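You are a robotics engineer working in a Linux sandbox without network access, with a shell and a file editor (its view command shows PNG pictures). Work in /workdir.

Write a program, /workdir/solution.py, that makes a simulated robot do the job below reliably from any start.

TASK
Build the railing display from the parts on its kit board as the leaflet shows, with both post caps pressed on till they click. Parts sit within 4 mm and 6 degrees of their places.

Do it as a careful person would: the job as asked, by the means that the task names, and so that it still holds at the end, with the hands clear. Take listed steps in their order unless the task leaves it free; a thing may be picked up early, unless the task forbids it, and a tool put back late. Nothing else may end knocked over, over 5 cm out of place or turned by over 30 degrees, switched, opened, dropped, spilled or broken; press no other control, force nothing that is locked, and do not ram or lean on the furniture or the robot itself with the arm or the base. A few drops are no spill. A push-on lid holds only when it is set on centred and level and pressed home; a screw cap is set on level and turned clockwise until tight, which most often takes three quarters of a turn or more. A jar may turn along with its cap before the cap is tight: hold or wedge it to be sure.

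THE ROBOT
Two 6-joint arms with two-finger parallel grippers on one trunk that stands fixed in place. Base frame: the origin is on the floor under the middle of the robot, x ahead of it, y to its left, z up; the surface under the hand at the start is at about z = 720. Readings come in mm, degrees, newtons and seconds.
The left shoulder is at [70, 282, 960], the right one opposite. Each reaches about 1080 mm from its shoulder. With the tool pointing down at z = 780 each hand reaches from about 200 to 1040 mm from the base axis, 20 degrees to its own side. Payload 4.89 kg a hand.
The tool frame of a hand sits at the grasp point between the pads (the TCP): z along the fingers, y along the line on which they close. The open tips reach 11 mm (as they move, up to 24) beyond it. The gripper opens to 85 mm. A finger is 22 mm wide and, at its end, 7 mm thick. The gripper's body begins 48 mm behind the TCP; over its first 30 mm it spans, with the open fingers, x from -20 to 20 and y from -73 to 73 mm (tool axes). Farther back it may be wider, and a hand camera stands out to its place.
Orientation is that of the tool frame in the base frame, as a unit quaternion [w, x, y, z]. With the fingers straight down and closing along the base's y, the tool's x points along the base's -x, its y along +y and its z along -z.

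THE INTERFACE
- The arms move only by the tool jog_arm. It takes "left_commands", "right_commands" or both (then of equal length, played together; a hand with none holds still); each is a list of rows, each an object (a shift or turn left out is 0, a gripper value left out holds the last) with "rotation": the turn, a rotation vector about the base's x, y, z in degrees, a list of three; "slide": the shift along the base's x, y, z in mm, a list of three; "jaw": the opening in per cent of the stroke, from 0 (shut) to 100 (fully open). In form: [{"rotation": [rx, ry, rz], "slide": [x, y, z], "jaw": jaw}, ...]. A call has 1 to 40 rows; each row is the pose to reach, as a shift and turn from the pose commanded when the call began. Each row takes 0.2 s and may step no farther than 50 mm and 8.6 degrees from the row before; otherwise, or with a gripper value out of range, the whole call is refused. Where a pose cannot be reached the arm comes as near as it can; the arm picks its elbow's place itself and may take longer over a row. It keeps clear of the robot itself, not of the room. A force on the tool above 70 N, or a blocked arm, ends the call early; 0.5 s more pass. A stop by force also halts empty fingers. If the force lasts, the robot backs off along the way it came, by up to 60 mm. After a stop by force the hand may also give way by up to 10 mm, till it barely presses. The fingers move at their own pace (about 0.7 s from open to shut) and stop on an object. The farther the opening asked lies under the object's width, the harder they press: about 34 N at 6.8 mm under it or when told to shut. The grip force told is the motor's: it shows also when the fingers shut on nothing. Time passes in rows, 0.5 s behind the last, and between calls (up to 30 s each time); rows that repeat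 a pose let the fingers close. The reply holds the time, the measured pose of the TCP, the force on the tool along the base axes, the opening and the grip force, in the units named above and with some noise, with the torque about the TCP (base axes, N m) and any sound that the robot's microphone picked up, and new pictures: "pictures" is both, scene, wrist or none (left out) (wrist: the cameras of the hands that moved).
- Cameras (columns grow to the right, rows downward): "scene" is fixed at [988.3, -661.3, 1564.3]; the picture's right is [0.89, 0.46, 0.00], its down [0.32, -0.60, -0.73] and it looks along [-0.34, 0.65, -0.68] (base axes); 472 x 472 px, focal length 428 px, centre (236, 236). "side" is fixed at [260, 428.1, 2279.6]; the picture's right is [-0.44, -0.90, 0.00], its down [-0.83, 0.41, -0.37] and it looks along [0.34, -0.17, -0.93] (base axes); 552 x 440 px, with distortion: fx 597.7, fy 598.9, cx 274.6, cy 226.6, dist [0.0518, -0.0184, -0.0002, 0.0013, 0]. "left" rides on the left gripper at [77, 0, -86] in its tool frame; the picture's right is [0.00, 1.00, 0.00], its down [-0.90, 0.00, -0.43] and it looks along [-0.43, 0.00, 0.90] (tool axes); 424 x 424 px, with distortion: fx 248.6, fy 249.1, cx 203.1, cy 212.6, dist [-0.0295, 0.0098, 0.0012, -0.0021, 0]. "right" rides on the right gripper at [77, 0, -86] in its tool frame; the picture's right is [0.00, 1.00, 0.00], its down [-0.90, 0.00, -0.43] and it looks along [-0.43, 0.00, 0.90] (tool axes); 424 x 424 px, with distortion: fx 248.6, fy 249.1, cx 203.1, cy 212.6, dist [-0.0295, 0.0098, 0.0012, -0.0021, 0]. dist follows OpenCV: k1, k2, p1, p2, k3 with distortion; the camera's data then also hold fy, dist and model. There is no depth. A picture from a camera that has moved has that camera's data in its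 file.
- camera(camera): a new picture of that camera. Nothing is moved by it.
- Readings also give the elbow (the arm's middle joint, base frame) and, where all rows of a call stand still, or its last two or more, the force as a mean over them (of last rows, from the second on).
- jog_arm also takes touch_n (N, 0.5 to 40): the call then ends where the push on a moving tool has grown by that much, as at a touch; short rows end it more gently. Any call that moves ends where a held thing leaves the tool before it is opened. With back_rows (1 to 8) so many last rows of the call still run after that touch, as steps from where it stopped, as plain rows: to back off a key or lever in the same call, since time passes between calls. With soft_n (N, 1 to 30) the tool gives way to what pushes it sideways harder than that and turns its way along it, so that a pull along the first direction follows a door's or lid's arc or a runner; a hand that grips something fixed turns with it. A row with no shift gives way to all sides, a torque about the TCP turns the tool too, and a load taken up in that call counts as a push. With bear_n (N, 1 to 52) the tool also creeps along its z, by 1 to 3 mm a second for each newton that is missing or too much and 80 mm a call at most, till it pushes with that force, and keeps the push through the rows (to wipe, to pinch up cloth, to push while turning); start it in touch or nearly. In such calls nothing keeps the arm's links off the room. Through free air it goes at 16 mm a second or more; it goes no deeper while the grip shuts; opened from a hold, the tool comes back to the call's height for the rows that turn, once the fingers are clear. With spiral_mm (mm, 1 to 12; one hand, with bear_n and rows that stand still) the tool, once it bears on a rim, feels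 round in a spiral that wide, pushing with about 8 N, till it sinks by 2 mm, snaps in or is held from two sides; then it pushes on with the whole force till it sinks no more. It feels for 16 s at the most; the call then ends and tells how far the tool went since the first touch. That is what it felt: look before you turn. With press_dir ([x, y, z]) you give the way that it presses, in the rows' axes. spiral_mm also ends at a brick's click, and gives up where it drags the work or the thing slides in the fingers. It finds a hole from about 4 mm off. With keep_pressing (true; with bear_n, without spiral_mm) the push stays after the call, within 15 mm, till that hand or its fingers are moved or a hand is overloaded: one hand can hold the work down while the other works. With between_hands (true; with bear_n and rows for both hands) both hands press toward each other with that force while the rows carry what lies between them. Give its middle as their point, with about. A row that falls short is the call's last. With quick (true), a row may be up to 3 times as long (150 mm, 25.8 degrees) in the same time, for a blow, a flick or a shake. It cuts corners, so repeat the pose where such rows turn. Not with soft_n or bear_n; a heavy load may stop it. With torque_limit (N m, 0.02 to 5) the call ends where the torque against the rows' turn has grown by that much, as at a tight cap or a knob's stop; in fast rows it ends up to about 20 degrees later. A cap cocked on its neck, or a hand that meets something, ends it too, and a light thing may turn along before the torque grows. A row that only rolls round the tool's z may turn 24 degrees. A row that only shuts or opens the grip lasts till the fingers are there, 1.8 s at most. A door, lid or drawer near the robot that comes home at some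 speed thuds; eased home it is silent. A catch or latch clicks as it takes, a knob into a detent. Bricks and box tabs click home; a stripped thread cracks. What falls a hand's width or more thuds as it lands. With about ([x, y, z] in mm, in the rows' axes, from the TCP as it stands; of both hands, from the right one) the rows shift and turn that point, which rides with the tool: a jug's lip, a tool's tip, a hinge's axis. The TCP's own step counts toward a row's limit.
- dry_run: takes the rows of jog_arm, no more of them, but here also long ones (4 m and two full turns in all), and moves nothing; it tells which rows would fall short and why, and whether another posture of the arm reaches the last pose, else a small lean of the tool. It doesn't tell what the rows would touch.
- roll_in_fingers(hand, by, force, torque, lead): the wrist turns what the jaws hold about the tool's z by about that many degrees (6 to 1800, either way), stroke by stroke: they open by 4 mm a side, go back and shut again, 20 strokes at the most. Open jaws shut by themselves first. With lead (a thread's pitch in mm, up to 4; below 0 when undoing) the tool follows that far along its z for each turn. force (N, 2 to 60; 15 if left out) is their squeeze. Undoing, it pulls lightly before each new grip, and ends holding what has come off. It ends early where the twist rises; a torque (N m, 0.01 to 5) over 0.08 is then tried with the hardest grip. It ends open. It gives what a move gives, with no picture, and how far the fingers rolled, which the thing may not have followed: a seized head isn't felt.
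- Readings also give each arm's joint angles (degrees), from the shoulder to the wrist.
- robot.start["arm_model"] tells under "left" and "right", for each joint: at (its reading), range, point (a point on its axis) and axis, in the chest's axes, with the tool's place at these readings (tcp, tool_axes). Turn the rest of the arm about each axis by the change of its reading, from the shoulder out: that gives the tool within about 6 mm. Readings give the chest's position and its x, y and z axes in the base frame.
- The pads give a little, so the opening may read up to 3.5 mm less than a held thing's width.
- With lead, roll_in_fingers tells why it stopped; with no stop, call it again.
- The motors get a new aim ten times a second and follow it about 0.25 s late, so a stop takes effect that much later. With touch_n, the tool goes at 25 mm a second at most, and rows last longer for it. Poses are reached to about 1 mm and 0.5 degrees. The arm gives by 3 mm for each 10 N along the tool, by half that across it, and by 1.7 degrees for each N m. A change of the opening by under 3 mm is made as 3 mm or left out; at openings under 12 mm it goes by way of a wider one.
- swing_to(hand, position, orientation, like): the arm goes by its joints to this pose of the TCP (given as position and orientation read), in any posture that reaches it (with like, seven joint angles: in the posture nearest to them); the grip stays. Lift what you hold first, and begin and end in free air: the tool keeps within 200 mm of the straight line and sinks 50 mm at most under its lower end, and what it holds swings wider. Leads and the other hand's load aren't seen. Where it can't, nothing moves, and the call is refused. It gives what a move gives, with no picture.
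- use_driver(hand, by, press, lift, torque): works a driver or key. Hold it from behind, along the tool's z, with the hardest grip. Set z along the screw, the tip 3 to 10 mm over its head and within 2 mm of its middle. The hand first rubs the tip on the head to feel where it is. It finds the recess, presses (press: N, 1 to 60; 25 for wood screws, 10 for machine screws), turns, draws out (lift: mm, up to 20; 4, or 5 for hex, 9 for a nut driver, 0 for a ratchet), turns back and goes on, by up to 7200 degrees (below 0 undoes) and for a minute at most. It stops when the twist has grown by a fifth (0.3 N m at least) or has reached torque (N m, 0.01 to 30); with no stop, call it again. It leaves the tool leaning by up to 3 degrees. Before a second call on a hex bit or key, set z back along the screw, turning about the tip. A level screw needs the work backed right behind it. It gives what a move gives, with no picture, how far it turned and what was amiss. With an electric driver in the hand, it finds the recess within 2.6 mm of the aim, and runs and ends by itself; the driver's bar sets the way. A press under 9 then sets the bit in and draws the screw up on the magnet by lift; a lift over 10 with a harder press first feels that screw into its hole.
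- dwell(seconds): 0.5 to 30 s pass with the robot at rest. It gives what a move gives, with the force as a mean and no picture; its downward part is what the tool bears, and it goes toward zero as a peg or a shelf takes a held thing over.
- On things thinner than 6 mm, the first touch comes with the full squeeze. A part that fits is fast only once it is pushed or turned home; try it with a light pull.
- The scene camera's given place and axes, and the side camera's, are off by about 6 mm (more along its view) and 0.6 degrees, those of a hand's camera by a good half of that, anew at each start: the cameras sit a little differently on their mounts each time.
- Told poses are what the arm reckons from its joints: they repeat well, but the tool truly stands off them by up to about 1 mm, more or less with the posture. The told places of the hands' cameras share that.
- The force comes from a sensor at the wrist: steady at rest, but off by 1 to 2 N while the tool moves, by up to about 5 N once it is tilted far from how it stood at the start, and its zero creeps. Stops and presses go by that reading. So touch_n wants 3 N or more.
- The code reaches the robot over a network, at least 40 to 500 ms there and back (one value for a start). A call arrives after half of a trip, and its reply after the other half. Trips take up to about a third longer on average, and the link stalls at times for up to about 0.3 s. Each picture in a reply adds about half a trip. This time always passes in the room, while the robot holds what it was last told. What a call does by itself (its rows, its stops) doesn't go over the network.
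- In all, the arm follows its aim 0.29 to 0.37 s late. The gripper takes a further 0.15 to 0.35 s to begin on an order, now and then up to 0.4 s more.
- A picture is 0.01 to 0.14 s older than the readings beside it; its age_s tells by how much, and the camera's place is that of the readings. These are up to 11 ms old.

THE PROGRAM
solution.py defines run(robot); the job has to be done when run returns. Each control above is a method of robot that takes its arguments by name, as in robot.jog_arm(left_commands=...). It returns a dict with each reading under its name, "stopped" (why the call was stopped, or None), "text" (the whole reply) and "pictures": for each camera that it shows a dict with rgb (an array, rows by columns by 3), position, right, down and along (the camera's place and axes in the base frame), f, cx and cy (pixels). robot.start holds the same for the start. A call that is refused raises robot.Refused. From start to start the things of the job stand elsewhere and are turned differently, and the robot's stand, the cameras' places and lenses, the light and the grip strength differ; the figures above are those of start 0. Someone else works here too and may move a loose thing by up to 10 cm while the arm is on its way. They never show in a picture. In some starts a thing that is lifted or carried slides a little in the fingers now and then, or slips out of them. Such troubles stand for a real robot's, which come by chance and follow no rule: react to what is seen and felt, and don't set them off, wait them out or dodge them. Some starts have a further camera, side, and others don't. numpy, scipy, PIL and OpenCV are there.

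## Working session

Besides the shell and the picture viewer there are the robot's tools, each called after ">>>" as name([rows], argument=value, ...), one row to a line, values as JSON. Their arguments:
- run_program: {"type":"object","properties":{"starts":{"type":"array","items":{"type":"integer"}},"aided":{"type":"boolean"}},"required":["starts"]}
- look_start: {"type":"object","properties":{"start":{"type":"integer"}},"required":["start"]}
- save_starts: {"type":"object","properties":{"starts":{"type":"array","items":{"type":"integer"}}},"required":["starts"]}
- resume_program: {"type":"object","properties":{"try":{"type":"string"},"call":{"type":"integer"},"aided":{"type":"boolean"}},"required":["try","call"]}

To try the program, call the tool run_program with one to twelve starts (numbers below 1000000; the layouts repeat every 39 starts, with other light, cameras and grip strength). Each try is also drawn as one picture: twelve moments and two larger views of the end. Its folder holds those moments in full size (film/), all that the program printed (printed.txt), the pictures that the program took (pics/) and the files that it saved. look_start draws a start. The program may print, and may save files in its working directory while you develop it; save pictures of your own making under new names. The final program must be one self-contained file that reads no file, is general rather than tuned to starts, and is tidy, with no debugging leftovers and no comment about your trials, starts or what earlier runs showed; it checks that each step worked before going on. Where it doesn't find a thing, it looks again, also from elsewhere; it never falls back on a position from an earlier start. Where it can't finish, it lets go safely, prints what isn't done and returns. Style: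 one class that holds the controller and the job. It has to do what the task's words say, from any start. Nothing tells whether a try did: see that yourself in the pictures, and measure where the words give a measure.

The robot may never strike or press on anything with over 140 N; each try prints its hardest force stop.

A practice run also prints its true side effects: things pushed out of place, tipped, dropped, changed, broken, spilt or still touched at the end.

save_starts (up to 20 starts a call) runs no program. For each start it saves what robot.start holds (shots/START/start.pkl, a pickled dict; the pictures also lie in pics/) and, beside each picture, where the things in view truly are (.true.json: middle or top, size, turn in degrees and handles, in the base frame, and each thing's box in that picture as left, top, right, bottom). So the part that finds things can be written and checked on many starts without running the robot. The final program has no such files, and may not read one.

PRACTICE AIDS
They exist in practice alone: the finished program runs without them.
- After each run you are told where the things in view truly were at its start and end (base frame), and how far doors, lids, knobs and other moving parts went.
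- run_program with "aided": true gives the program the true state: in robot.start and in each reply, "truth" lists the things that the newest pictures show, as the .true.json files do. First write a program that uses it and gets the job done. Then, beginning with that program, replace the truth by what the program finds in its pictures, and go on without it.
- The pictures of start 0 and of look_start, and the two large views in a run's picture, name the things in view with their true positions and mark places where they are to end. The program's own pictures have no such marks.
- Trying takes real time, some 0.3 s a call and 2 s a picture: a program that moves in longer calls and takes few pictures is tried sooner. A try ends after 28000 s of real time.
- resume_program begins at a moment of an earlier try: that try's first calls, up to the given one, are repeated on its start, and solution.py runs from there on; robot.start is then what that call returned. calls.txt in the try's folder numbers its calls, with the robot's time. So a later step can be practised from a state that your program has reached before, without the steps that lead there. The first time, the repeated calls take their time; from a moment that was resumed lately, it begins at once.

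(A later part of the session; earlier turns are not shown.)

```bash
cd /workdir && cat src/a_geometry.py src/b_parts.py
```

```text
"""Builds the railing display from the parts on its kit board.

The hand cameras are calibrated on the kit itself and every part is found by fitting the
edges of its model to the pictures.  A planner picks the hand, the grasp and, where one
grasp isn't enough, a place to set the part down.  Each part is measured again in the
fingers, lowered by touch while the other hand watches, and then checked in new pictures.

Lengths are in mm and angles in degrees.  A pose is a 4 x 4 matrix.  "Site" axes have their
origin under the middle of the display's base, x away from the robot and y along the base.
"""
from collections import Counter
from contextlib import suppress
from functools import lru_cache
from itertools import product, takewhile
from types import SimpleNamespace as Record

import cv2
import numpy as np
from scipy.sparse.csgraph import dijkstra
from scipy.spatial.transform import Rotation

# ---------------------------------------------------------------------------- poses

DOWN = np.diag([-1.0, 1.0, -1.0])
UP = np.array([0.0, 0.0, 1.0])
norm = np.linalg.norm


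def rot(axis, degrees):
    """Rotation matrices about the x, y or z axis."""
    angle = np.radians(np.asarray(degrees, float))
    i = "xyz".index(axis)
    j, k = (i + 1) % 3, (i + 2) % 3
    turn = np.zeros(angle.shape + (3, 3))
    turn[..., i, i] = 1
    turn[..., j, j] = turn[..., k, k] = np.cos(angle)
    turn[..., k, j] = np.sin(angle)
    turn[..., j, k] = -np.sin(angle)
    return turn


def pose(place=(0, 0, 0), turn=np.eye(3)):
    place, turn = np.asarray(place, float), np.asarray(turn, float)
    frame = np.zeros(np.broadcast_shapes(place.shape[:-1], turn.shape[:-2]) + (4, 4))
    frame[..., :3, :3], frame[..., :3, 3], frame[..., 3, 3] = turn, place, 1
    return frame


def inverse(frame):
    back = np.swapaxes(frame[..., :3, :3], -1, -2)
    return pose(-(back @ frame[..., :3, 3:])[..., 0], back)


def apply(frame, points):
    return np.asarray(points, float) @ frame[:3, :3].T + frame[:3, 3]


def unit(vectors):
    return vectors / (norm(vectors, axis=-1, keepdims=True) + 1e-12)


def nudge(frame, twist, pivot):
    """The pose after a turn about the pivot (twist[3:]) and a shift (twist[:3])."""
    turn = Rotation.from_rotvec(twist[3:], degrees=True).as_matrix()
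    return pose(pivot - turn @ pivot + twist[:3], turn) @ frame


def twist_between(start, end, point=(0, 0, 0)):
    """How a point that rides on a pose shifts, and how the pose turns, from start to end."""
    turn = Rotation.from_matrix(end[:3, :3] @ start[:3, :3].T).as_rotvec(degrees=True)
    return np.r_[apply(end, point) - apply(start, point), turn]


def straight(start, end, step):
    """Poses on the straight way to the end, at most step mm and 6 degrees apart."""
    twist = twist_between(start, end)
    count = int(max(norm(twist[:3]) / step, norm(twist[3:]) / 6)) + 1
    return np.array([nudge(start, twist * (i + 1) / count, start[:3, 3]) for i in range(count)])


def angle_between(a, b):
    return np.degrees(np.arccos(np.clip(np.sum(unit(a) * unit(b), -1), -1, 1)))


# ---------------------------------------------------------------------------- solids
# A solid is a box with rounded edges, kept as one row of 16 numbers:
# its axes (9), its middle (3), its half sizes (3) and the radius that is added all round.


def solid(middle, half, turn=np.eye(3), radius=0.0):
    middle, turn = np.asarray(middle, float), np.asarray(turn, float)
    row = np.zeros(np.broadcast_shapes(middle.shape[:-1], turn.shape[:-2]) + (16,))
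    row[..., :9] = turn.reshape(turn.shape[:-2] + (9,))
    row[..., 9:12], row[..., 12:15], row[..., 15] = middle, half, radius
    return row


def block(low, high):
    return solid(np.add(low, high) / 2, np.abs(np.subtract(high, low)) / 2)


def capsule(start, end, radius):
    axis = unit(end - start)
    side = unit(np.cross(axis, [0.31, 0.53, 0.79]))
    half = norm(end - start, axis=-1, keepdims=True) / 2 * UP
    return solid((start + end) / 2, half, np.stack([side, np.cross(axis, side), axis], -1), radius)


def unpack(solids):
    axes = solids[..., :9].reshape(solids.shape[:-1] + (3, 3))
    return axes, solids[..., 9:12], solids[..., 12:15], solids[..., 15]


def placed(frames, solids):
    """The solids moved to one pose, or to each of many."""
    axes, middle, half, radius = unpack(solids)
    turn = frames[..., None, :3, :3]
    middle = (turn @ middle[..., None])[..., 0] + frames[..., None, :3, 3]
    return solid(middle, half, turn @ axes, radius)


def padded(solids, room):
    return solids + room * np.eye(16)[15]


def separation(first, second):
    """Gaps between pairs of solids along their best separating axis; negative on overlap."""
    axes_a, middle_a, a, radius_a = unpack(first)
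    axes_b, middle_b, b, radius_b = unpack(second)
    turn = np.swapaxes(axes_a, 1, 2) @ axes_b
    size = np.abs(turn)
    shift = np.einsum("nij,ni->nj", axes_a, middle_b - middle_a)
    faces_a = np.abs(shift) - a - np.einsum("nij,nj->ni", size, b)
    faces_b = np.abs(np.einsum("nij,ni->nj", turn, shift)) - b - np.einsum("nij,ni->nj", size, a)
    i, j = [1, 2, 0], [2, 0, 1]
    across = (np.abs(shift[:, j, None] * turn[:, i] - shift[:, i, None] * turn[:, j])
              - a[:, i, None] * size[:, j] - a[:, j, None] * size[:, i]
              - b[:, None, i] * size[:, :, j] - b[:, None, j] * size[:, :, i])
    length = np.sqrt(np.maximum(1 - turn ** 2, 1e-9))
    edges = np.where(length > 0.03, across / length, -np.inf).max((1, 2))
    return np.maximum(np.maximum(faces_a.max(1), faces_b.max(1)), edges) - radius_a - radius_b


def bounds(solids):
    axes, middle, half, radius = unpack(solids)
    reach = (np.abs(axes) @ half[..., None])[..., 0] + radius[..., None]
    return middle - reach, middle + reach


def gaps(bodies, obstacles, limit=40.0):
    """For poses x solids: how far each solid is from the nearest obstacle, up to the limit."""
    flat = bodies.reshape(-1, 16)
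    result = np.full(len(flat), limit)
    if len(flat) and len(obstacles):
        (low, high), (their_low, their_high) = bounds(flat), bounds(obstacles)
        near = np.ones((len(flat), len(obstacles)), bool)
        for k in range(3):
            near &= low[:, None, k] < their_high[:, k] + limit
            near &= high[:, None, k] > their_low[:, k] - limit
        rows, columns = np.nonzero(near)
        for start in range(0, len(rows), 20000):
            i, j = rows[start:start + 20000], columns[start:start + 20000]
            np.minimum.at(result, i, separation(flat[i], obstacles[j]))
    return result.reshape(bodies.shape[:-1])


def hidden(points, eye, solids, inset=0.3):
    """Which points have a solid between them and the eye."""
    if not len(points):
        return np.zeros(0, bool)
    axes, middle, half, radius = unpack(solids)
    half = half + 0.9 * radius[:, None] - inset
    centre = points.mean(0)
    sight = capsule(eye, centre, norm(points - centre, axis=1).max())
    near = separation(np.broadcast_to(sight, solids.shape), solid(middle, half, axes)) < 0
    axes, middle, half = axes[near], middle[near], half[near, None]
    start = (points - middle[:, None]) @ axes
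    way = (eye - points) @ axes + 1e-9
    first, second = (-half - start) / way, (half - start) / way
    enter = np.maximum(np.minimum(first, second).max(2), 0)
    leave = np.minimum(np.maximum(first, second).min(2), 0.95)
    return (enter < leave).any(0)


# ---------------------------------------------------------------------------- the robot

HANDS = ("left", "right")
OTHER = {"left": "right", "right": "left"}
MIRROR = {"left": np.diag([1.0, -1.0, 1.0, 1.0]), "right": np.eye(4)}
SHOULDER = np.array([60.0, -420.0, 960.0])
UPPER_ARM, FOREARM, SIDE_STEP, WRIST, TOOL = 425.0, 392.0, 134.0, 100.0, 242.0
JOINT_LOW = np.array([-120.0, -50.0, 16.0, -55.0, 22.0, -170.0])
JOINT_HIGH = np.array([120.0, 100.0, 150.0, 260.0, 158.0, 170.0])
CAMERA_PLACE, CAMERA_SLANT = np.array([77.0, 0.0, -86.0]), 25.5
STROKE = 85.0


def arm_points(joints):
    """Shoulder, elbow, three wrist points and the tool's turn for the right arm's joints."""
    swing, lift, elbow, nod, tilt, roll = np.moveaxis(np.asarray(joints, float), -1, 0)
    plane, pitch = rot("z", swing), lift + elbow - nod
    shoulder = SHOULDER + 0 * plane[..., 0]
    middle = shoulder + UPPER_ARM * (plane @ rot("y", lift))[..., 2]
    first = middle + FOREARM * (plane @ rot("y", lift + elbow))[..., 2]
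    second = first + SIDE_STEP * plane[..., 1]
    wrist = plane @ rot("y", pitch)
    turn = wrist @ rot("x", 90 - tilt) @ DOWN @ rot("z", roll)
    return shoulder, middle, first, second, second + WRIST * wrist[..., 0], turn


def tool_pose(hand, joints):
    *_, wrist, turn = arm_points(joints)
    return MIRROR[hand] @ pose(wrist + TOOL * turn[..., 2], turn) @ MIRROR[hand]


def solve_arm(hand, tools):
    """Joint angles for tool poses, and by how many degrees they stay inside their limits."""
    tools = MIRROR[hand] @ tools @ MIRROR[hand]
    x, y, z = np.moveaxis(tools[..., :3, 3] - TOOL * tools[..., :3, 2] - SHOULDER, -1, 0)
    radius = np.maximum(np.hypot(x, y), SIDE_STEP)
    swing = np.arctan2(y, x) - np.arcsin(SIDE_STEP / radius)
    turn = rot("z", -np.degrees(swing)) @ tools[..., :3, :3] @ DOWN
    pitch = np.arctan2(turn[..., 0, 2], turn[..., 2, 2])
    tilt = np.arccos(np.clip(-turn[..., 1, 2], -1, 1))
    roll = -np.arctan2(turn[..., 1, 0], turn[..., 1, 1])
    out = np.sqrt(radius ** 2 - SIDE_STEP ** 2) - WRIST * np.cos(pitch)
    up = z + WRIST * np.sin(pitch)
    bend = (out ** 2 + up ** 2 - UPPER_ARM ** 2 - FOREARM ** 2) / (2 * UPPER_ARM * FOREARM)
    elbow = np.arccos(np.clip(bend, -1, 1))
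    lift = np.arctan2(out, up) - np.arctan2(FOREARM * np.sin(elbow), UPPER_ARM + FOREARM * np.cos(elbow))
    joints = np.degrees(np.stack([swing, lift, elbow, lift + elbow - pitch, tilt, roll], -1))
    return joints, joint_room(joints)


def joint_room(joints):
    return np.minimum(joints - JOINT_LOW, JOINT_HIGH - joints).min(-1)


def fingertip(opening):
    """How far the tips reach beyond the TCP: they swing forward as they close."""
    return np.sqrt(57.15 ** 2 - (opening / 2 - 5) ** 2) - 32.1


def gripper_solids(narrow, wide):
    """Two fingers that sweep between two openings, then their links, the palm and the camera."""
    tip, rear = fingertip(narrow), fingertip(wide)
    fingers, links = [], []
    for side in (1, -1):
        inner, outer = side * narrow / 2, side * wide / 2
        fingers.append(block((-11, inner, rear - 38), (11, outer + side * 13, tip)))
        for start, end, width, thickness in (
                ((side * 12.7, -76), (outer + side * 8, rear - 41), 19.5, 7),
                ((side * 61, -64 - wide / 4), (outer + side * 21, rear - 43), 14, 10)):
            along = np.r_[0, np.subtract(end, start)]
            links.append(solid(np.r_[0, np.add(start, end) / 2], (width, thickness, norm(along) / 2 + 4),
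                               rot("x", -np.degrees(np.arctan2(along[1], along[2])))))
    body = [block((-19, -42, -102), (19, 42, -48)), block((-56, -20, -120), (-30, 20, -81)),
            solid((82.5, 0, -98), (14, 15, 13), rot("y", -CAMERA_SLANT)),
            solid((55, 0, -115), (20, 6, 5), rot("y", -CAMERA_SLANT)),
            solid((0, 0, -200), (0, 0, 68), radius=41)]
    return np.array(fingers + links + body)


def link_solids(hand, joints):
    """Capsules round the wrist, the forearm, the elbow and the upper arm."""
    shoulder, elbow, first, second, third, _ = (
        point * np.diag(MIRROR[hand])[:3] for point in arm_points(joints))
    side, ahead = unit(second - first), unit(third - second)
    return np.stack([capsule(second - 25 * ahead, third, 46), capsule(first - 25 * side, second, 50),
                     capsule(elbow, first, 43), capsule(elbow + 15 * side, elbow + 138 * side, 60),
                     capsule(shoulder + 138 * side, elbow + 138 * side, 65)], -2)
from a_geometry import *  # BUILD


# ---------------------------------------------------------------------------- the kit


def ring(half_x, half_y, z, centre=(0, 0)):
    return np.array([(centre[0] + i * half_x, centre[1] + j * half_y, z)
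                     for i, j in ((1, -1), (1, 1), (-1, 1), (-1, -1))], float)


def circle(radius, z, centre=(0, 0), count=20):
    return rot("z", np.arange(count) * 360 / count)[:, :, 0] * radius + (*centre, z)


def loft(rings, colour, spacing=6.0):
    """Sample points on the edges of a surface that is stretched over rings.

    The first and the last ring only close the surface.  Each sample holds its place, its
    edge's direction, the ways across both faces that meet there, whether the edge shows
    only as an outline, and its colour.
    """
    samples = []
    count = len(rings[0])

    def edge(start, end, one, other, smooth):
        pieces = int(np.clip(round(norm(end - start) / spacing), 1, 24))
        for share in (np.arange(pieces) + 0.5) / pieces:
            samples.append(np.r_[start + share * (end - start), unit(end - start), one, other, smooth, colour])

    for k, i in product(range(1, len(rings) - 1), range(count)):
        here, above, below, j = rings[k], rings[k + 1], rings[k - 1], (i + 1) % count
        middle = here[i] + here[j]
        edge(here[i], here[j], (above[i] + above[j] - middle) / 2, (below[i] + below[j] - middle) / 2, False)
        if k < len(rings) - 2 and abs(above[i, 2] - here[i, 2]) > 3:
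            edge(above[i], here[i], here[j] - here[i], here[i - 1] - here[i], count > 4)
    return np.array(samples)


def stack(levels, colour, centre=(0, 0), outline=ring, spacing=6.0):
    """The edges of a closed body from its cross sections (half sizes, then height)."""
    rings = [outline(*level, centre) for level in levels]
    lid = [np.roll(rings[k], len(rings[k]) // 2, 0) for k in (0, -1)]
    return loft([lid[0], *rings, lid[1]], colour, spacing)


def tube(outer, inner, height, colour):
    rings = [ring(inner, inner, 0), ring(outer, outer, 0), ring(outer, outer, height), ring(inner, inner, height)]
    walls = [placed(pose(turn=rot("z", turn)), block((inner, -outer, 0), (outer, outer, height))[None])[0]
             for turn in (0, 90, 180, 270)]
    return loft(rings + rings[:2], colour), walls


def hole(radius, wall, z, depth, colour, centre=(0, 0)):
    return loft([circle(radius + wall, z, centre), circle(radius, z, centre), circle(radius, z - depth, centre)], colour)


def turns(count, flip_height=None):
    """Poses that map a body onto itself: turns about z and, if given a height, end over end."""
    spins = pose(turn=rot("z", np.arange(count) * 360 / count))
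    if flip_height is None:
        return spins
    return np.concatenate([spins, spins @ pose((0, 0, flip_height), rot("x", 180))])


def shape(name, colour, size, edges, solids, symmetry, shade=None, **more):
    """A model.  Its origin is under its middle; shade stands in for solids in sight tests."""
    edges = np.concatenate(edges)
    return Record(name=name, colour=colour, size=np.array(size, float), middle=np.array([0, 0, size[2] / 2]),
                  points=edges[:, :3], tangents=edges[:, 3:6], across=edges[:, 6:12].reshape(-1, 2, 3),
                  smooth=edges[:, 12] > 0, colours=edges[:, 13].astype(int), solids=np.array(solids),
                  shade=np.array(solids if shade is None else shade), symmetry=symmetry, **more)


WHITE, BLACK, CEDAR, SILVER, WALNUT, PINE = range(6)
PLATE, POST_TOP, POST_Y, HOLE_PITCH = 28.0, 138.0, 170.0, 47.0
BOARD_THICKNESS, BOARD_MIDDLE, BOARD_HALF = 11.0, np.array([-45.0, 0.0]), np.array([155.0, 500.0])
RACK_MIDDLE = np.array([-55.0, -370.0])
HOLES = HOLE_PITCH * np.arange(-2, 3)


def base_shape():
    edges = [stack([(70, 220, 0), (70, 220, PLATE)], WALNUT),
             stack([(4.9, PLATE), (4.9, PLATE + 10), (2.8, PLATE + 14)], SILVER, outline=circle)[::2]]
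    solids = [block((-70, -220, 0), (70, 220, PLATE)), block((-4, -4, PLATE), (4, 4, PLATE + 14))]
    shade = solids[:1]
    for y in (POST_Y, -POST_Y):
        edges.append(stack([(24.3, 24.3, PLATE), (24.3, 24.3, POST_TOP - 4), (20.3, 20.3, POST_TOP)], SILVER, (0, y)))
        solids.append(block((-24.3, y - 24.3, PLATE), (24.3, y + 24.3, POST_TOP)))
        shade.append(block((-24.3, y - 24.3, PLATE), (24.3, y + 24.3, POST_TOP - 4)))
    board = stack([(*BOARD_HALF, -BOARD_THICKNESS), (*BOARD_HALF, 0)], PINE, BOARD_MIDDLE)
    fixed = [block((*BOARD_MIDDLE - BOARD_HALF, -BOARD_THICKNESS), (*BOARD_MIDDLE + BOARD_HALF, 0)),
             block((*RACK_MIDDLE - (19, 118), 0), (*RACK_MIDDLE + (19, 118), 30))]
    return shape("base", WALNUT, (140, 440, PLATE), edges + [board], solids + fixed, turns(1), shade + fixed)


def collar_shape():
    edges, walls = tube(37, 29.7, 18, WHITE)
    return shape("collar", WHITE, (74, 74, 18), [edges], walls, turns(4))


def sleeve_shape():
    edges, walls = tube(28, 25, 220, WHITE)
    edges, brackets = [edges], []
    for z in (41, 171):
        for y, half, height in ((0, 15.8, 4), (17.8, 2, 18), (-17.8, 2, 18)):
            edges.append(stack([(9, half, z), (9, half, z + height)], BLACK, (37, y), spacing=4))
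            brackets.append(block((28, y - half, z), (46, y + half, z + height)))
    return shape("sleeve", WHITE, (56, 56, 220), edges, walls + brackets, turns(1))


def support_shape():
    rings = [circle(5.5, 0), circle(11.8, 0), circle(11.8, 45), circle(5.5, 45)]
    edges = loft(rings + rings[:2], WHITE, 4)
    edges = edges[(edges[:, 12] == 0) | (norm(edges[:, :2], axis=1) > 6)]
    return shape("support", WHITE, (23.6, 23.6, 45), [edges], [block((-11, -11, 0), (11, 11, 45))],
                 turns(24, 45), [block((-8, -8, 0), (8, 8, 45))])


def rail_shape(name, colour, height, through):
    edges = [stack([(140.5, 15, 0), (140.5, 15, height)], colour)]
    holes = np.concatenate([hole(8.6, 6, height, 20, colour, (x, 0)) for x in HOLES])
    edges.append(holes)
    if through:
        under = holes.copy()
        under[:, :12] *= np.tile([1, -1, -1], 4)
        under[:, 2] += height
        edges.append(under)
    return shape(name, colour, (281, 30, height), edges, [block((-140.5, -15, 0), (140.5, 15, height))], turns(2))


def baluster_shape():
    edges = stack([(6.3, 0), (7.7, 3), (7.7, 143), (6.3, 146)], BLACK, outline=circle)
    from_middle = np.abs(edges[:, 2] - 73)
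    edges = edges[(edges[:, 12] > 0) & (from_middle < 70) | (from_middle > 72.9)]
    return shape("baluster", BLACK, (15.6, 15.6, 146), [edges], [block((-7.5, -7.5, 0), (7.5, 7.5, 146))],
                 turns(24, 146), [block((-4.5, -4.5, 0), (4.5, 4.5, 146))])


def hand_rail_shape():
    edges = [stack([(140.5, 24, 12), (140.5, 24, 23), (137.5, 21, 26)], CEDAR)]
    solids = [block((-140.5, -24, 12), (140.5, 24, 26))]
    for y in (19.9, -19.9):
        flange = stack([(119, 4.1, 0), (119, 4.1, 12)], CEDAR, (0, y))
        edges.append(flange[flange[:, 2] < 11.9])
        solids.append(block((-119, y - 4.1, 0), (119, y + 4.1, 12)))
    slab = edges[0]
    slab[:, 12] = slab[:, 2] > 24
    edges[0] = slab[(slab[:, 2] > 22) | (np.abs(slab[:, 0]) > 119)]
    shade = [block((-140.5, -24, 12), (140.5, 24, 23)), *solids[1:]]
    return shape("hand rail", CEDAR, (281, 48, 26), edges, solids, turns(2), shade)


def cap_shape():
    edges = stack([(21, 21, 0), (24.4, 24.4, 4), (24.4, 24.4, 10), (30, 30, 10), (30, 30, 20.5), (16, 16, 34)],
                  BLACK, spacing=5)
    core = [block((-30, -30, 10), (30, 30, 20.5)), block((-24.4, -24.4, 4), (24.4, 24.4, 10))]
    return shape("cap", BLACK, (60, 60, 34), [edges], core + [block((-22, -22, 0), (22, 22, 34))], turns(4),
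                 core + [block((-16, -16, 0), (16, 16, 34))])


def leaflet_shape():
    """The sheet on its stand, in axes along the sheet."""
    solids = [block((0, -210, -2), (8, 210, 310)), block((0, -210, 60), (40, 210, 310)), block((0, -210, 150), (90, 210, 310))]
    return shape("leaflet", WHITE, (1, 420, 308), [stack([(0.3, 210, 0), (0.3, 210, 308)], WHITE)], solids, turns(1))


BASE, COLLAR, SLEEVE, SUPPORT = base_shape(), collar_shape(), sleeve_shape(), support_shape()
BOTTOM_RAIL, GUIDE_RAIL = rail_shape("bottom rail", WHITE, 30, False), rail_shape("guide rail", SILVER, 22, True)
BALUSTER, HAND_RAIL, CAP, LEAFLET = baluster_shape(), hand_rail_shape(), cap_shape(), leaflet_shape()
POSTS = BASE.shade[1:3]

# The furniture round the kit, in site axes.
TABLE_LOW, TABLE_HIGH = np.array([-230.0, -615.0]), np.array([327.0, 617.0])
ROOM = np.array([
    block((*TABLE_LOW, -700), (*TABLE_HIGH, -BOARD_THICKNESS)),
    block((338, -1500, -700), (500, 1000, 1500)),                  # wall behind
    block((-1500, 668, -700), (500, 900, 1500)),                   # wall on the left
    block((-1500, 640, -700), (-35, 900, 1500)),                   # door
    block((-286, -1500, -700), (327, -633, 151)),                  # workbench
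    block((-372, -850, 100), (-245, -680, 280)),                   # the vice's jaws and handle,
    block((-245, -810, 100), (-155, -710, 235)),                   # its anvil
    block((-245, -850, 100), (-145, -670, 175))])                  # and its foot
```

```bash
cd /workdir && cat src/c_vision.py
```

```text
from b_parts import *  # BUILD


# ---------------------------------------------------------------------------- pictures

TABLE_Z = 720.0
PINE_TINT = np.array([4.8, 0.23, 0.40])
OPPONENTS = np.array([[0.33, 0.34, 0.33], [0.8, 0.0, -0.8], [0.5, -1.0, 0.5]], np.float32)
COARSE_TO_FINE, FINE = (9, 6, 4, 3, 2, 2), (4, 3, 2, 2)

# Standard deviations of a pose before it is fitted: three shifts, then three turns.
LOOSE = np.array([15, 15, 8, 12, 12, 12.0])
RESTING = np.array([10, 10, 0.3, 0.05, 0.05, 10.0])
NEARLY = np.array([0.8, 0.8, 0.6, 0.1, 0.1, 0.2])
FIXED = np.array([0.1, 0.1, 0.1, 0.01, 0.01, 0.02])
ARM_ERROR = np.array([0.7, 0.7, 0.5, 0.06, 0.06, 0.06])
MOUNT_ERROR = np.array([4, 4, 4, 0.5, 0.5, 0.5])


def make_thing(model, frame):
    return Record(shape=model, pose=frame, holder=None, seated=False, handy=False, way_out=None, moves=0, tries=0,
                  support=0.0, tint=0.0, seen=0.0)


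def make_view(picture, hand, mount, robot):
    """A picture with its camera, the mount's correction and the robot's solids at that time."""
    left, _, right = np.linalg.svd(np.array([picture["right"], picture["down"], picture["along"]]).T)
    rgb = picture["rgb"].astype(np.float32)
    logs = np.log(cv2.GaussianBlur(rgb, (0, 0), 0.9) + 2)
    return Record(
        hand=hand, mount=mount, robot=robot, told=pose(picture["position"], left @ right), drift=np.eye(4),
        focus=np.array([picture["f"], picture.get("fy", picture["f"])]),
        centre=np.array([picture["cx"], picture["cy"]]), lens=np.array(picture.get("dist", np.zeros(5))),
        size=np.array(rgb.shape[1::-1]), shades=cv2.GaussianBlur(255 * (rgb / 255) ** 0.8 @ OPPONENTS.T, (0, 0), 0.6),
        tints=np.dstack([logs[..., 1], logs[..., 0] - logs[..., 1], logs[..., 1] - logs[..., 2]]),
        pine=PINE_TINT, classes=None)


def camera_pose(view):
    return view.drift @ view.told @ view.mount.pose


def project(view, camera, points):
    """Pixels of points, and whether they fall inside the picture."""
    local = (points - camera[:3, 3]) @ camera[:3, :3]
    depth = np.maximum(local[..., 2], 5)
    x, y = local[..., 0] / depth, local[..., 1] / depth
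    square = np.minimum(x * x + y * y, 2.5)
    k1, k2, p1, p2, k3 = view.lens
    bulge = 1 + square * (k1 + square * (k2 + square * k3))
    pixels = np.stack([x * bulge + 2 * p1 * x * y + p2 * (square + 2 * x * x),
                       y * bulge + 2 * p2 * x * y + p1 * (square + 2 * y * y)], -1) * view.focus + view.centre
    return pixels, (depth > 20) & (pixels > 4).all(-1) & (pixels < view.size - 5).all(-1)


def sample(image, pixels, method=cv2.INTER_LINEAR):
    pixels = pixels.astype(np.float32)
    return cv2.remap(image, pixels[..., 0], pixels[..., 1], method, borderMode=cv2.BORDER_REPLICATE)


def balance(view, site, scenery, fallback):
    """Takes the kit board's colour in this picture as the reference for all other colours."""
    grid = np.array(list(product(np.linspace(-0.9, 0.9, 14), np.linspace(-0.97, 0.97, 40))))
    points = apply(site, np.c_[BOARD_MIDDLE + BOARD_HALF * grid, np.ones(len(grid))])
    camera = camera_pose(view)
    pixels, inside = project(view, camera, points)
    inside[inside] = ~hidden(points[inside], camera[:3, 3], np.concatenate([scenery, view.robot]))
    view.pine, view.classes = fallback, None
    if inside.sum() >= 25:
        view.pine = np.median(sample(view.tints, pixels[None, inside])[0], 0)


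def colour_classes(view):
    """How well each pixel goes with each of the kit's colours, from 0 to 1."""
    if view.classes is None:
        light, red, yellow = np.moveaxis((view.tints - view.pine).astype(np.float32), -1, 0)

        def ramp(value, no, yes):
            return np.clip((value - no) / (yes - no), 0, 1)

        grey = ramp(red, 0.2, 0.1) * ramp(light, -1.2, -0.8)
        view.classes = [
            grey * ramp(yellow + 0.45 * red, -0.05, -0.17),
            ramp(light, -0.6, -1.0) * ramp(red - 0.3 * yellow, 0.38, 0.22),
            ramp(red + yellow, 0.35, 0.55) * ramp(red, 0.15, 0.28) * ramp(yellow, 0.0, 0.12),
            grey * ramp(yellow + 0.45 * red, -0.02, -0.12),
            ramp(red, 0.0, 0.1) * ramp(red, 0.42, 0.3) * ramp(yellow, -0.2, -0.08) * ramp(yellow, 0.35, 0.22)
            * ramp(light, -0.1, -0.3) * ramp(light, -1.3, -1.0),
            ramp(np.hypot(red, yellow), 0.22, 0.1) * ramp(light, -0.8, -0.4)]
    return view.classes


def class_at(view, colours, pixels):
    """For rows of pixels, how well each row goes with the colour that is expected of it."""
    values = np.zeros(pixels.shape[:2], np.float32)
    for colour in np.unique(colours):
        values[colours == colour] = sample(colour_classes(view)[colour], pixels[colours == colour])
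    return values


# ---------------------------------------------------------------------------- fitting models


def visible_edges(view, thing, scenery):
    """The edge samples of a thing that this view shows, with their weights and outward sides."""
    model, camera = thing.shape, camera_pose(view)
    local = inverse(thing.pose) @ camera
    pixels, shown = project(view, local, model.points)
    sight = local[:3, 3] - model.points
    distance = norm(sight, axis=1)
    normal = unit(np.cross(sight, model.tangents))
    widths = np.einsum("nij,nj->ni", model.across, normal) * (1, -1) * (view.focus[0] / distance)[:, None]
    facing = widths > 0
    outline = facing[:, 0] != facing[:, 1]
    shown &= np.where(model.smooth, outline, facing.any(1))
    shown &= np.abs(np.sum(sight * model.tangents, 1)) < 0.96 * distance
    index = np.nonzero(shown)[0]
    solids = np.concatenate([placed(thing.pose, model.shade), scenery, view.robot])
    index = index[~hidden(apply(thing.pose, model.points[index]), camera[:3, 3], solids)]
    narrowest = np.where(facing, widths, np.inf).min(1)
    weight = np.where(model.smooth, 1.0, np.clip(narrowest / 3, 0.15, 1)) * np.where(outline, 1.0, 0.6)
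    inward = np.where(facing[:, :1], normal, -normal)
    return Record(index=index, weight=weight[index], outline=outline[index], inward=inward[index])


def match_edges(view, thing, edges, reach):
    """Looks across each model edge for the picture's edge, up to reach pixels away."""
    model = thing.shape
    local = inverse(thing.pose) @ camera_pose(view)
    points = model.points[edges.index]
    pixels = project(view, local, points)[0]
    along = unit(project(view, local, points + 0.3 * model.tangents[edges.index])[0] - pixels)
    normal = along[:, ::-1] * (1, -1)
    normal *= np.sign(np.sum(normal * (project(view, local, points + 0.3 * edges.inward)[0] - pixels), 1))[:, None]
    steps = np.arange(-2 * reach - 4, 2 * reach + 5) / 2
    line = pixels[:, None] + normal[:, None] * steps[:, None]
    profile = sum(sample(view.shades, line + k * along[:, None], cv2.INTER_CUBIC) for k in (-1.5, 0, 1.5)) / 3
    slope = norm(profile[:, 4:-2] - profile[:, 2:-4], axis=2)
    tint = class_at(view, model.colours[edges.index], line)
    inner, outer = tint[:, 8:], tint[:, :-8]
    likely = 0.5 + inner * np.where(edges.outline[:, None], 1.3 - outer, 0.5)
    middle, steps = slope[:, 1:-1], steps[4:-4]
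    peak = (middle >= slope[:, :-2]) & (middle > slope[:, 2:]) & (middle > 2)
    merit = peak * np.sqrt(np.minimum(middle, 30)) * likely * np.exp(-0.5 * (steps / (0.6 * reach)) ** 2)
    rows, best = np.arange(len(points)), merit.argmax(1)
    before, top, after = slope[rows, best], slope[rows, best + 1], slope[rows, best + 2]
    offset = steps[best] + np.clip(0.25 * (before - after) / np.minimum(before - 2 * top + after, -1e-6), -0.3, 0.3)
    strength = np.where(peak[rows, best], np.minimum(top / 9, 1), 0)
    return Record(points=points, normal=normal, target=pixels + normal * offset[:, None], offset=offset,
                  weight=edges.weight * strength, tint=inner[:, 2 * reach])


def edge_equations(view, thing, match):
    """Misses in pixels, the points, and how each miss changes as its point moves."""
    camera = camera_pose(view)
    points = apply(thing.pose, match.points)
    local = (points - camera[:3, 3]) @ camera[:3, :3]
    pull = match.normal * view.focus / local[:, 2:]
    pull = np.c_[pull, -np.sum(pull * local[:, :2], 1) / local[:, 2]] @ camera[:3, :3].T
    return np.sum((project(view, camera, points)[0] - match.target) * match.normal, 1), points, pull


def unknown(owner, field, sigma, pivot, axes=np.eye(3)):
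    """A pose to be fitted, with how far it may be from its present value along the given axes."""
    start = getattr(owner, field)
    scale = np.kron(np.eye(2), axes.T) / sigma[:, None]
    return Record(owner=owner, field=field, start=start, pivot=np.asarray(pivot, float), belief=scale.T @ scale)


def free_pose(thing, sigma, axes=np.eye(3), pivot=None):
    item = unknown(thing, "pose", sigma, thing.shape.middle if pivot is None else pivot, axes)
    if thing.shape.name in ("support", "baluster"):
        item.belief[3:, 3:] += 100 * np.outer(thing.pose[:3, 2], thing.pose[:3, 2])
    return item


def fit(views, things, unknowns, others, reaches=COARSE_TO_FINE):
    """Adjusts poses of things, drifts of views and camera mounts till models and pictures agree.

    The other things only hide what is behind them.  Leaves on each thing how well it fits.
    """
    slot = {id(item.owner): 6 * i for i, item in enumerate(unknowns)}
    pairs = []
    for level, reach in enumerate(reaches):
        if level in (0, len(reaches) - 3):
            pairs = edge_pairs(views, things, others)
        matches = [match_edges(view, thing, edges, reach) for view, thing, edges in pairs]
        for _ in range(2):
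            matrix, vector = np.zeros((6 * len(unknowns),) * 2), np.zeros(6 * len(unknowns))
            pivots = [apply(getattr(item.owner, item.field), item.pivot) for item in unknowns]
            for i, item in enumerate(unknowns):
                part = slice(6 * i, 6 * i + 6)
                matrix[part, part] = item.belief
                vector[part] = item.belief @ twist_between(item.start, getattr(item.owner, item.field), item.pivot)
            for (view, thing, _), match in zip(pairs, matches):
                miss, points, pull = edge_equations(view, thing, match)
                told = view.drift @ view.told
                movers = [(thing, points, pull), (view, points, -pull),
                          (view.mount, apply(inverse(told), points), -pull @ told[:3, :3])]
                columns, slopes = [], []
                for owner, where, way in movers:
                    if id(owner) in slot:
                        first = slot[id(owner)]
                        columns += range(first, first + 6)
                        slopes += [way, np.radians(np.cross(where - pivots[first // 6], way))]
                if columns:
                    slopes = np.hstack(slopes)
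                    weighted = slopes.T * (match.weight / (1 + (miss / (0.22 * reach)) ** 2))
                    matrix[np.ix_(columns, columns)] += weighted @ slopes
                    vector[columns] += weighted @ miss
            step = -np.linalg.solve(matrix, vector).reshape(-1, 6)
            for item, twist, pivot in zip(unknowns, step, pivots):
                setattr(item.owner, item.field, nudge(getattr(item.owner, item.field), twist, pivot))
    judge(pairs, things)


def solids_of(things, field="solids"):
    return np.concatenate([np.zeros((0, 16))] + [placed(thing.pose, getattr(thing.shape, field)) for thing in things])


def edge_pairs(views, things, others):
    pairs = []
    for thing in things:
        scenery = solids_of([other for other in [*things, *others] if other is not thing], "shade")
        for view in views:
            edges = visible_edges(view, thing, scenery)
            if len(edges.index) >= 6:
                pairs.append((view, thing, edges))
    return pairs


def judge(pairs, things, slack=0.8):
    """Notes on each thing how much of it was seen, and how well edges and colours bear it out."""
    for thing in things:
        totals = np.zeros(3)
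        for view, owner, edges in pairs:
            if owner is thing:
                match = match_edges(view, thing, edges, max(2, int(2 * slack)))
                totals += (edges.weight.sum(), match.weight @ np.exp(-0.5 * (match.offset / slack) ** 2),
                           edges.weight @ match.tint)
        thing.seen, (thing.support, thing.tint) = totals[0], totals[1:] / (totals[0] + 5)


def merit(thing):
    return thing.support * min(1.0, 0.4 + thing.tint)


def likeliest(rivals, lead=0.0):
    """Of rival fits, the one with the most edges that are borne out nearly as well as the best one's.

    The first one starts with a lead, and in doubt a part is taken to be the right way up.
    """
    par = 0.72 * max(map(merit, rivals))
    return max(rivals, key=lambda rival: (merit(rival) - par + 0.01 * rival.pose[2, 2]) * rival.seen + lead * (rival is rivals[0]))
```

```bash
cd /workdir && cat src/d_search.py
```

```text
from c_vision import *  # BUILD


# ---------------------------------------------------------------------------- finding the parts

CELL, LAYER, MARGIN = 4.0, 6.0, 64
LEVELS = (PLATE, 0.0, -BOARD_THICKNESS)
TRUSTED = 0.47
MODELS = {model.name: model for model in
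          (BASE, COLLAR, SLEEVE, SUPPORT, BOTTOM_RAIL, GUIDE_RAIL, BALUSTER, HAND_RAIL, CAP, LEAFLET)}


def pixel_weights(view, site, known):
    """Maps of the pixels that no known thing fills, and of those with only table or board behind."""
    camera = camera_pose(view)
    eye = camera[:3, 3]
    pixels = np.stack(np.meshgrid(*(np.arange(2, size, 4) for size in view.size)), -1)
    rays = np.dstack([(pixels - view.centre) / view.focus, np.ones(pixels.shape[:2])]) @ camera[:3, :3].T
    rays = (rays / np.maximum(-rays[..., 2:], 0.2)).reshape(-1, 3)
    ground = eye + rays * (eye[2] - site[2, 3] - 4)
    table = apply(inverse(site), ground + rays * (4 + BOARD_THICKNESS))[:, :2]
    plain = ((table > TABLE_LOW) & (table < TABLE_HIGH)).all(1) & ~hidden(ground, eye, placed(site, ROOM))
    clear = ~hidden(ground, eye, np.concatenate([known, view.robot]), -2.5)
    return [cv2.resize(mask.reshape(pixels.shape[:2]).astype(np.float32), tuple(view.size)) for mask in (clear, plain)]


def flat_grid(low, high):
    xs, ys = np.arange(low[0], high[0], CELL), np.arange(low[1], high[1], CELL)
    return np.stack([*np.meshgrid(xs, ys, indexing="ij"), np.zeros((len(xs), len(ys)))], -1)


def ground_level(places):
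    """The height of the base's plate, the board or the table under places in site axes."""
    return np.select([(np.abs(places[..., :2]) < BASE.size[:2] / 2).all(-1),
                      (np.abs(places[..., :2] - BOARD_MIDDLE) < BOARD_HALF).all(-1)], LEVELS[:2], LEVELS[2])


def colour_volume(views, weights, site, grid, colour):
    """A function that tells, for a layer above a flat grid, how surely the colour fills each cell."""
    images = [np.dstack([colour_classes(view)[colour] * clear * (0.4 + 0.6 * plain), clear])
              for view, (clear, plain) in zip(views, weights)]

    @lru_cache(maxsize=None)
    def layer(number):
        total = np.zeros(grid.shape[:2] + (2,), np.float32)
        for view, image in zip(views, images):
            pixels, inside = project(view, inverse(site) @ camera_pose(view), grid + number * LAYER * UP)
            total += sample(image, pixels) * inside[..., None]
        return np.pad(total[..., 0] / (total[..., 1] + 0.3), MARGIN)

    return layer


def resting(model, turn, level):
    """The pose with that turn, the middle over the origin and the lowest point at that level."""
    x, y, _ = turn @ model.middle
    return pose((-x, -y, level - (model.points[model.colours == model.colour] @ turn.T)[:, 2].min()), turn)


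def stances(model, tilted):
    """Groups of ways in which a part may stand or lie flat, or else lean, as far as its outline tells them apart."""
    def headings(first, last, step):
        return rot("z", np.arange(first, last, step))

    if not tilted:
        lying = rot("x", 90)
        return {"base": [headings(-45, 46, 5)],
                "collar": [headings(0, 90, 10), headings(0, 180, 15) @ lying],
                "cap": [headings(0, 90, 15), headings(0, 180, 20) @ lying],
                "support": [[np.eye(3)], headings(0, 180, 20) @ lying],
                "baluster": [[np.eye(3)], headings(0, 180, 5) @ lying],
                "sleeve": [headings(0, 90, 15), headings(0, 180, 5) @ lying]
                }.get(model.name, [headings(0, 180, 3), headings(0, 180, 3) @ lying])
    upright = rot("y", 90 * (model.size[0] > 100))
    spins = headings(0, 90, 90 if len(model.symmetry) > 4 else 30 if model is SLEEVE else 45)
    step = {"sleeve": 11, "baluster": 6}.get(model.name, 7 if model.size[0] > 100 else 22)
    return [[heading @ rot("x", lean) @ spin @ upright for spin in spins
             for heading in headings(0, 360, 360 / round(360 * np.sin(np.radians(lean)) / step))]
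            for lean in np.arange(step if upright[0, 0] > 0.5 else 27, 89, step)]


def thinned(points, count):
    """So many of the points, spread evenly."""
    chosen, distance = [], np.full(len(points), np.inf)
    for _ in range(min(count, len(points))):
        chosen.append(distance.argmax())
        distance = np.minimum(distance, norm(points - points[chosen[-1]], axis=1))
    return points[chosen]


@lru_cache(maxsize=None)
def templates(name, tilted):
    """For each stance of a part: the cells that it fills, and cells just beside it."""
    model = MODELS[name]
    own = model.colours == model.colour
    skin = np.concatenate([(model.points[own, None] + model.across[own] * share).reshape(-1, 3)
                           for share in (0.1, 0.3, 0.5)])
    body = thinned(skin, 130)
    ways = rot("z", np.arange(0, 360, 45))[:, :, 0]
    groups = []
    for group in stances(model, tilted):
        groups.append([])
        for turn in group:
            stance = resting(model, turn, 0)
            inside = apply(stance, body)
            beside = (inside[:, None] + 11 * ways).reshape(-1, 3)
            beside = beside[gaps(solid(beside, (0, 0, 0)), placed(stance, model.solids), 10) > 7]
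            cells = [np.round(points / (CELL, CELL, LAYER)).astype(int) for points in (inside, thinned(beside, 110))]
            groups[-1].append((stance, *cells))
    return groups


def coarse_search(layer, grid, site, model, count, tilted=False):
    """The likeliest poses of a part in each group of stances, from the colour alone."""
    rows, columns = grid.shape[:2]
    ground = ground_level(grid) * (model is not BASE)

    def mean(cells, level):
        total = np.zeros((rows, columns), np.float32)
        for i, j, k in cells + (MARGIN, MARGIN, round(level / LAYER)):
            total += layer(k)[i:i + rows, j:j + columns]
        return total / len(cells)

    found = []
    for group in templates(model.name, tilted):
        best, which = np.zeros((rows, columns), np.float32), np.zeros((rows, columns), int)
        for (number, (_, inside, beside)), level in product(enumerate(group), np.unique(ground)):
            score = (mean(inside, level) - 0.7 * mean(beside, level)) * (ground == level)
            which[score > best] = number
            best = np.maximum(best, score)
        for _ in range(count):
            cell = np.unravel_index(best.argmax(), best.shape)
            stance = group[which[cell]][0]
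            if best[cell] > 0.08:
                found.append(site @ pose(grid[cell] + ground[cell] * UP) @ stance)
            best[(np.abs((grid - grid[cell]) @ stance[:3, :3]) < np.maximum(0.35 * model.size, 20)).all(2)] = 0
    return found


def look_alikes(model):
    """Poses, relative to a fitted one, in which the part has much the same outline."""
    if model is SLEEVE:
        return turns(4, model.size[2])
    rolls = {"bottom rail": [0, 90, 180, 270], "hand rail": [0, 180], "guide rail": [0, 90],
             "cap": [0, 180]}.get(model.name, [0])
    return pose(model.middle, rot("x", rolls)) @ pose(-model.middle)


def middle_of(thing):
    return apply(thing.pose, thing.shape.middle)


def best_fit(views, model, frames, others, sigma=LOOSE, reaches=COARSE_TO_FINE):
    """Fits a model from each of several poses and gives the one that the pictures bear out best."""
    rivals = [make_thing(model, frame) for frame in frames]
    for rival in rivals:
        fit(views, [rival], [free_pose(rival, sigma)], others, reaches)
    return likeliest(rivals)


def settled(views, thing, site, others):
    """A part that was found nearly flat on the board or the table, put exactly flat on it."""
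    local = inverse(site) @ thing.pose
    axis = np.abs(local[2, :3]).argmax()
    normal = local[:3, axis] * np.sign(local[2, axis])
    x, y, _ = apply(local, thing.shape.middle)
    turn = Rotation.from_rotvec(np.cross(normal, UP)).as_matrix() @ local[:3, :3]
    lowest = apply(local, thing.shape.points)[:, 2].min()
    level = min(LEVELS, key=lambda height: abs(height - lowest))
    if angle_between(normal, UP) > 5 or abs(level - lowest) > 5:
        return thing
    flat = best_fit(views, thing.shape, [site @ pose((x, y, 0)) @ resting(thing.shape, turn, level)], others, RESTING, FINE)
    return flat if flat.support > 0.93 * thing.support else thing


def refined(views, thing, site, others):
    """The best of the poses next to a fitted one: shifted or rolled a little, then its look-alikes."""
    model = thing.shape
    axis = model.size.argmax() if model.size.max() > 100 else 2
    for _ in range(2):
        if thing.support < 0.75:
            twists = [np.eye(6)[axis] * shift for shift in (0, -14, 14)] + [np.eye(6)[3 + axis] * turn for turn in (-20, 20)]
            thing = best_fit(views, model, [thing.pose @ nudge(np.eye(4), twist, model.middle) for twist in twists], others)
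    thing = best_fit(views, model, thing.pose @ look_alikes(model), others, LOOSE, FINE)
    return settled(views, thing, site, others)


def clash(thing, site, others):
    """How far a part, as fitted, reaches into other things; negative where it floats clear of all."""
    if any(norm(middle_of(other) - middle_of(thing)) < 0.5 * np.median(thing.shape.size) for other in others):
        return np.inf
    return -gaps(placed(thing.pose, thing.shape.solids), np.concatenate([placed(site, ROOM), solids_of(others)])).min()


def candidates(model, count, views, weights, site, grid, others, tilted):
    """Fitted poses for a part that is neither inside other things nor in the air."""
    layer = colour_volume(views, weights, site, grid, model.colour)
    rough = [frame for frame in coarse_search(layer, grid, site, model, count + 2, tilted)
             if clash(make_thing(model, frame), site, others) < 25]
    found, distinct = [], []
    for thing in sorted((best_fit(views, model, [frame], others) for frame in rough), key=merit, reverse=True)[:8 * count]:
        if len(distinct) < count and merit(thing) > 0.12 and clash(thing, site, others + distinct) < 20:
            thing = refined(views, thing, site, others + distinct)
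            if merit(thing) > TRUSTED and abs(clash(thing, site, others + distinct)) < 6 and thing.seen > 30:
                found.append(thing)
                if merit(thing) > 0.6:
                    distinct.append(thing)
    return found


def search(models, views, site, others, low=TABLE_LOW - 20, high=TABLE_HIGH):
    """Looks for a list of parts in a stretch of the table, for clear and flat ones first; what is found is masked."""
    wanted, found, grid = Counter(model.name for model in models), [], flat_grid(low, high)

    @lru_cache(maxsize=None)
    def rivals(tilted, masked):
        known = others + found[:masked]
        solids = np.concatenate([placed(site, POSTS), solids_of(known[1:], "shade")])
        weights = [pixel_weights(view, site, solids) for view in views]
        return [thing for name, count in (+wanted).items()
                for thing in candidates(MODELS[name], count, views, weights, site, grid, known, tilted)]

    for demand, tilted in ((0.65, False), (0.6, False), (0.6, True), (0.53, False), (0.53, True), (TRUSTED, False)):
        for thing in sorted(rivals(tilted, len(found)), key=merit, reverse=True) if +wanted else ():
            if wanted[thing.shape.name] and merit(thing) > demand and clash(thing, site, others + found) < 6:
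                wanted[thing.shape.name] -= 1
                found.append(thing)
    return found


def search_leaflet(views, site, others):
    """The leaflet, which leans back on its stand somewhere behind the board."""
    frames = [site @ pose((x, y, -7), rot("y", 30)) for x in (135, 170) for y in range(-400, 460, 20)]
    leaflet = best_fit(views, LEAFLET, frames, others, np.array([12, 12, 1, 0.1, 1, 4]))
    return [leaflet] if merit(leaflet) > TRUSTED and leaflet.seen > 30 else []


def search_base(views):
    """The display's base: its dark plate gives the rough place, which is then shifted and turned."""
    def fitted(frame):
        base = make_thing(BASE, frame)
        drifts = [unknown(view, "drift", MOUNT_ERROR, view.told[:3, 3]) for view in views]
        fit(views, [base], [free_pose(base, RESTING * (4, 4, 4, 1, 1, 1)), *drifts], [], (14, 12, 9, 6, 4, 3, 3))
        for item in drifts:
            item.owner.drift = item.start
        return base

    level = pose((0, 0, TABLE_Z + BOARD_THICKNESS))
    weights = [(pixel_weights(view, level, view.robot)[0], 1.0) for view in views]
    grid = flat_grid((450, -500), (1250, 900))
    rough = coarse_search(colour_volume(views, weights, level, grid, WALNUT), grid, level, BASE, 4)
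    best = max(map(fitted, rough), key=merit, default=make_thing(BASE, level))
    shifts, spins = pose(np.outer(np.arange(-125, 126, 25), (0, 1, 0))), pose(turn=rot("z", np.arange(-15, 16, 3)))
    for changes in (shifts, spins, shifts, spins):
        if best.support < 0.66:
            best = max(map(fitted, best.pose @ changes), key=merit)
    return best
```

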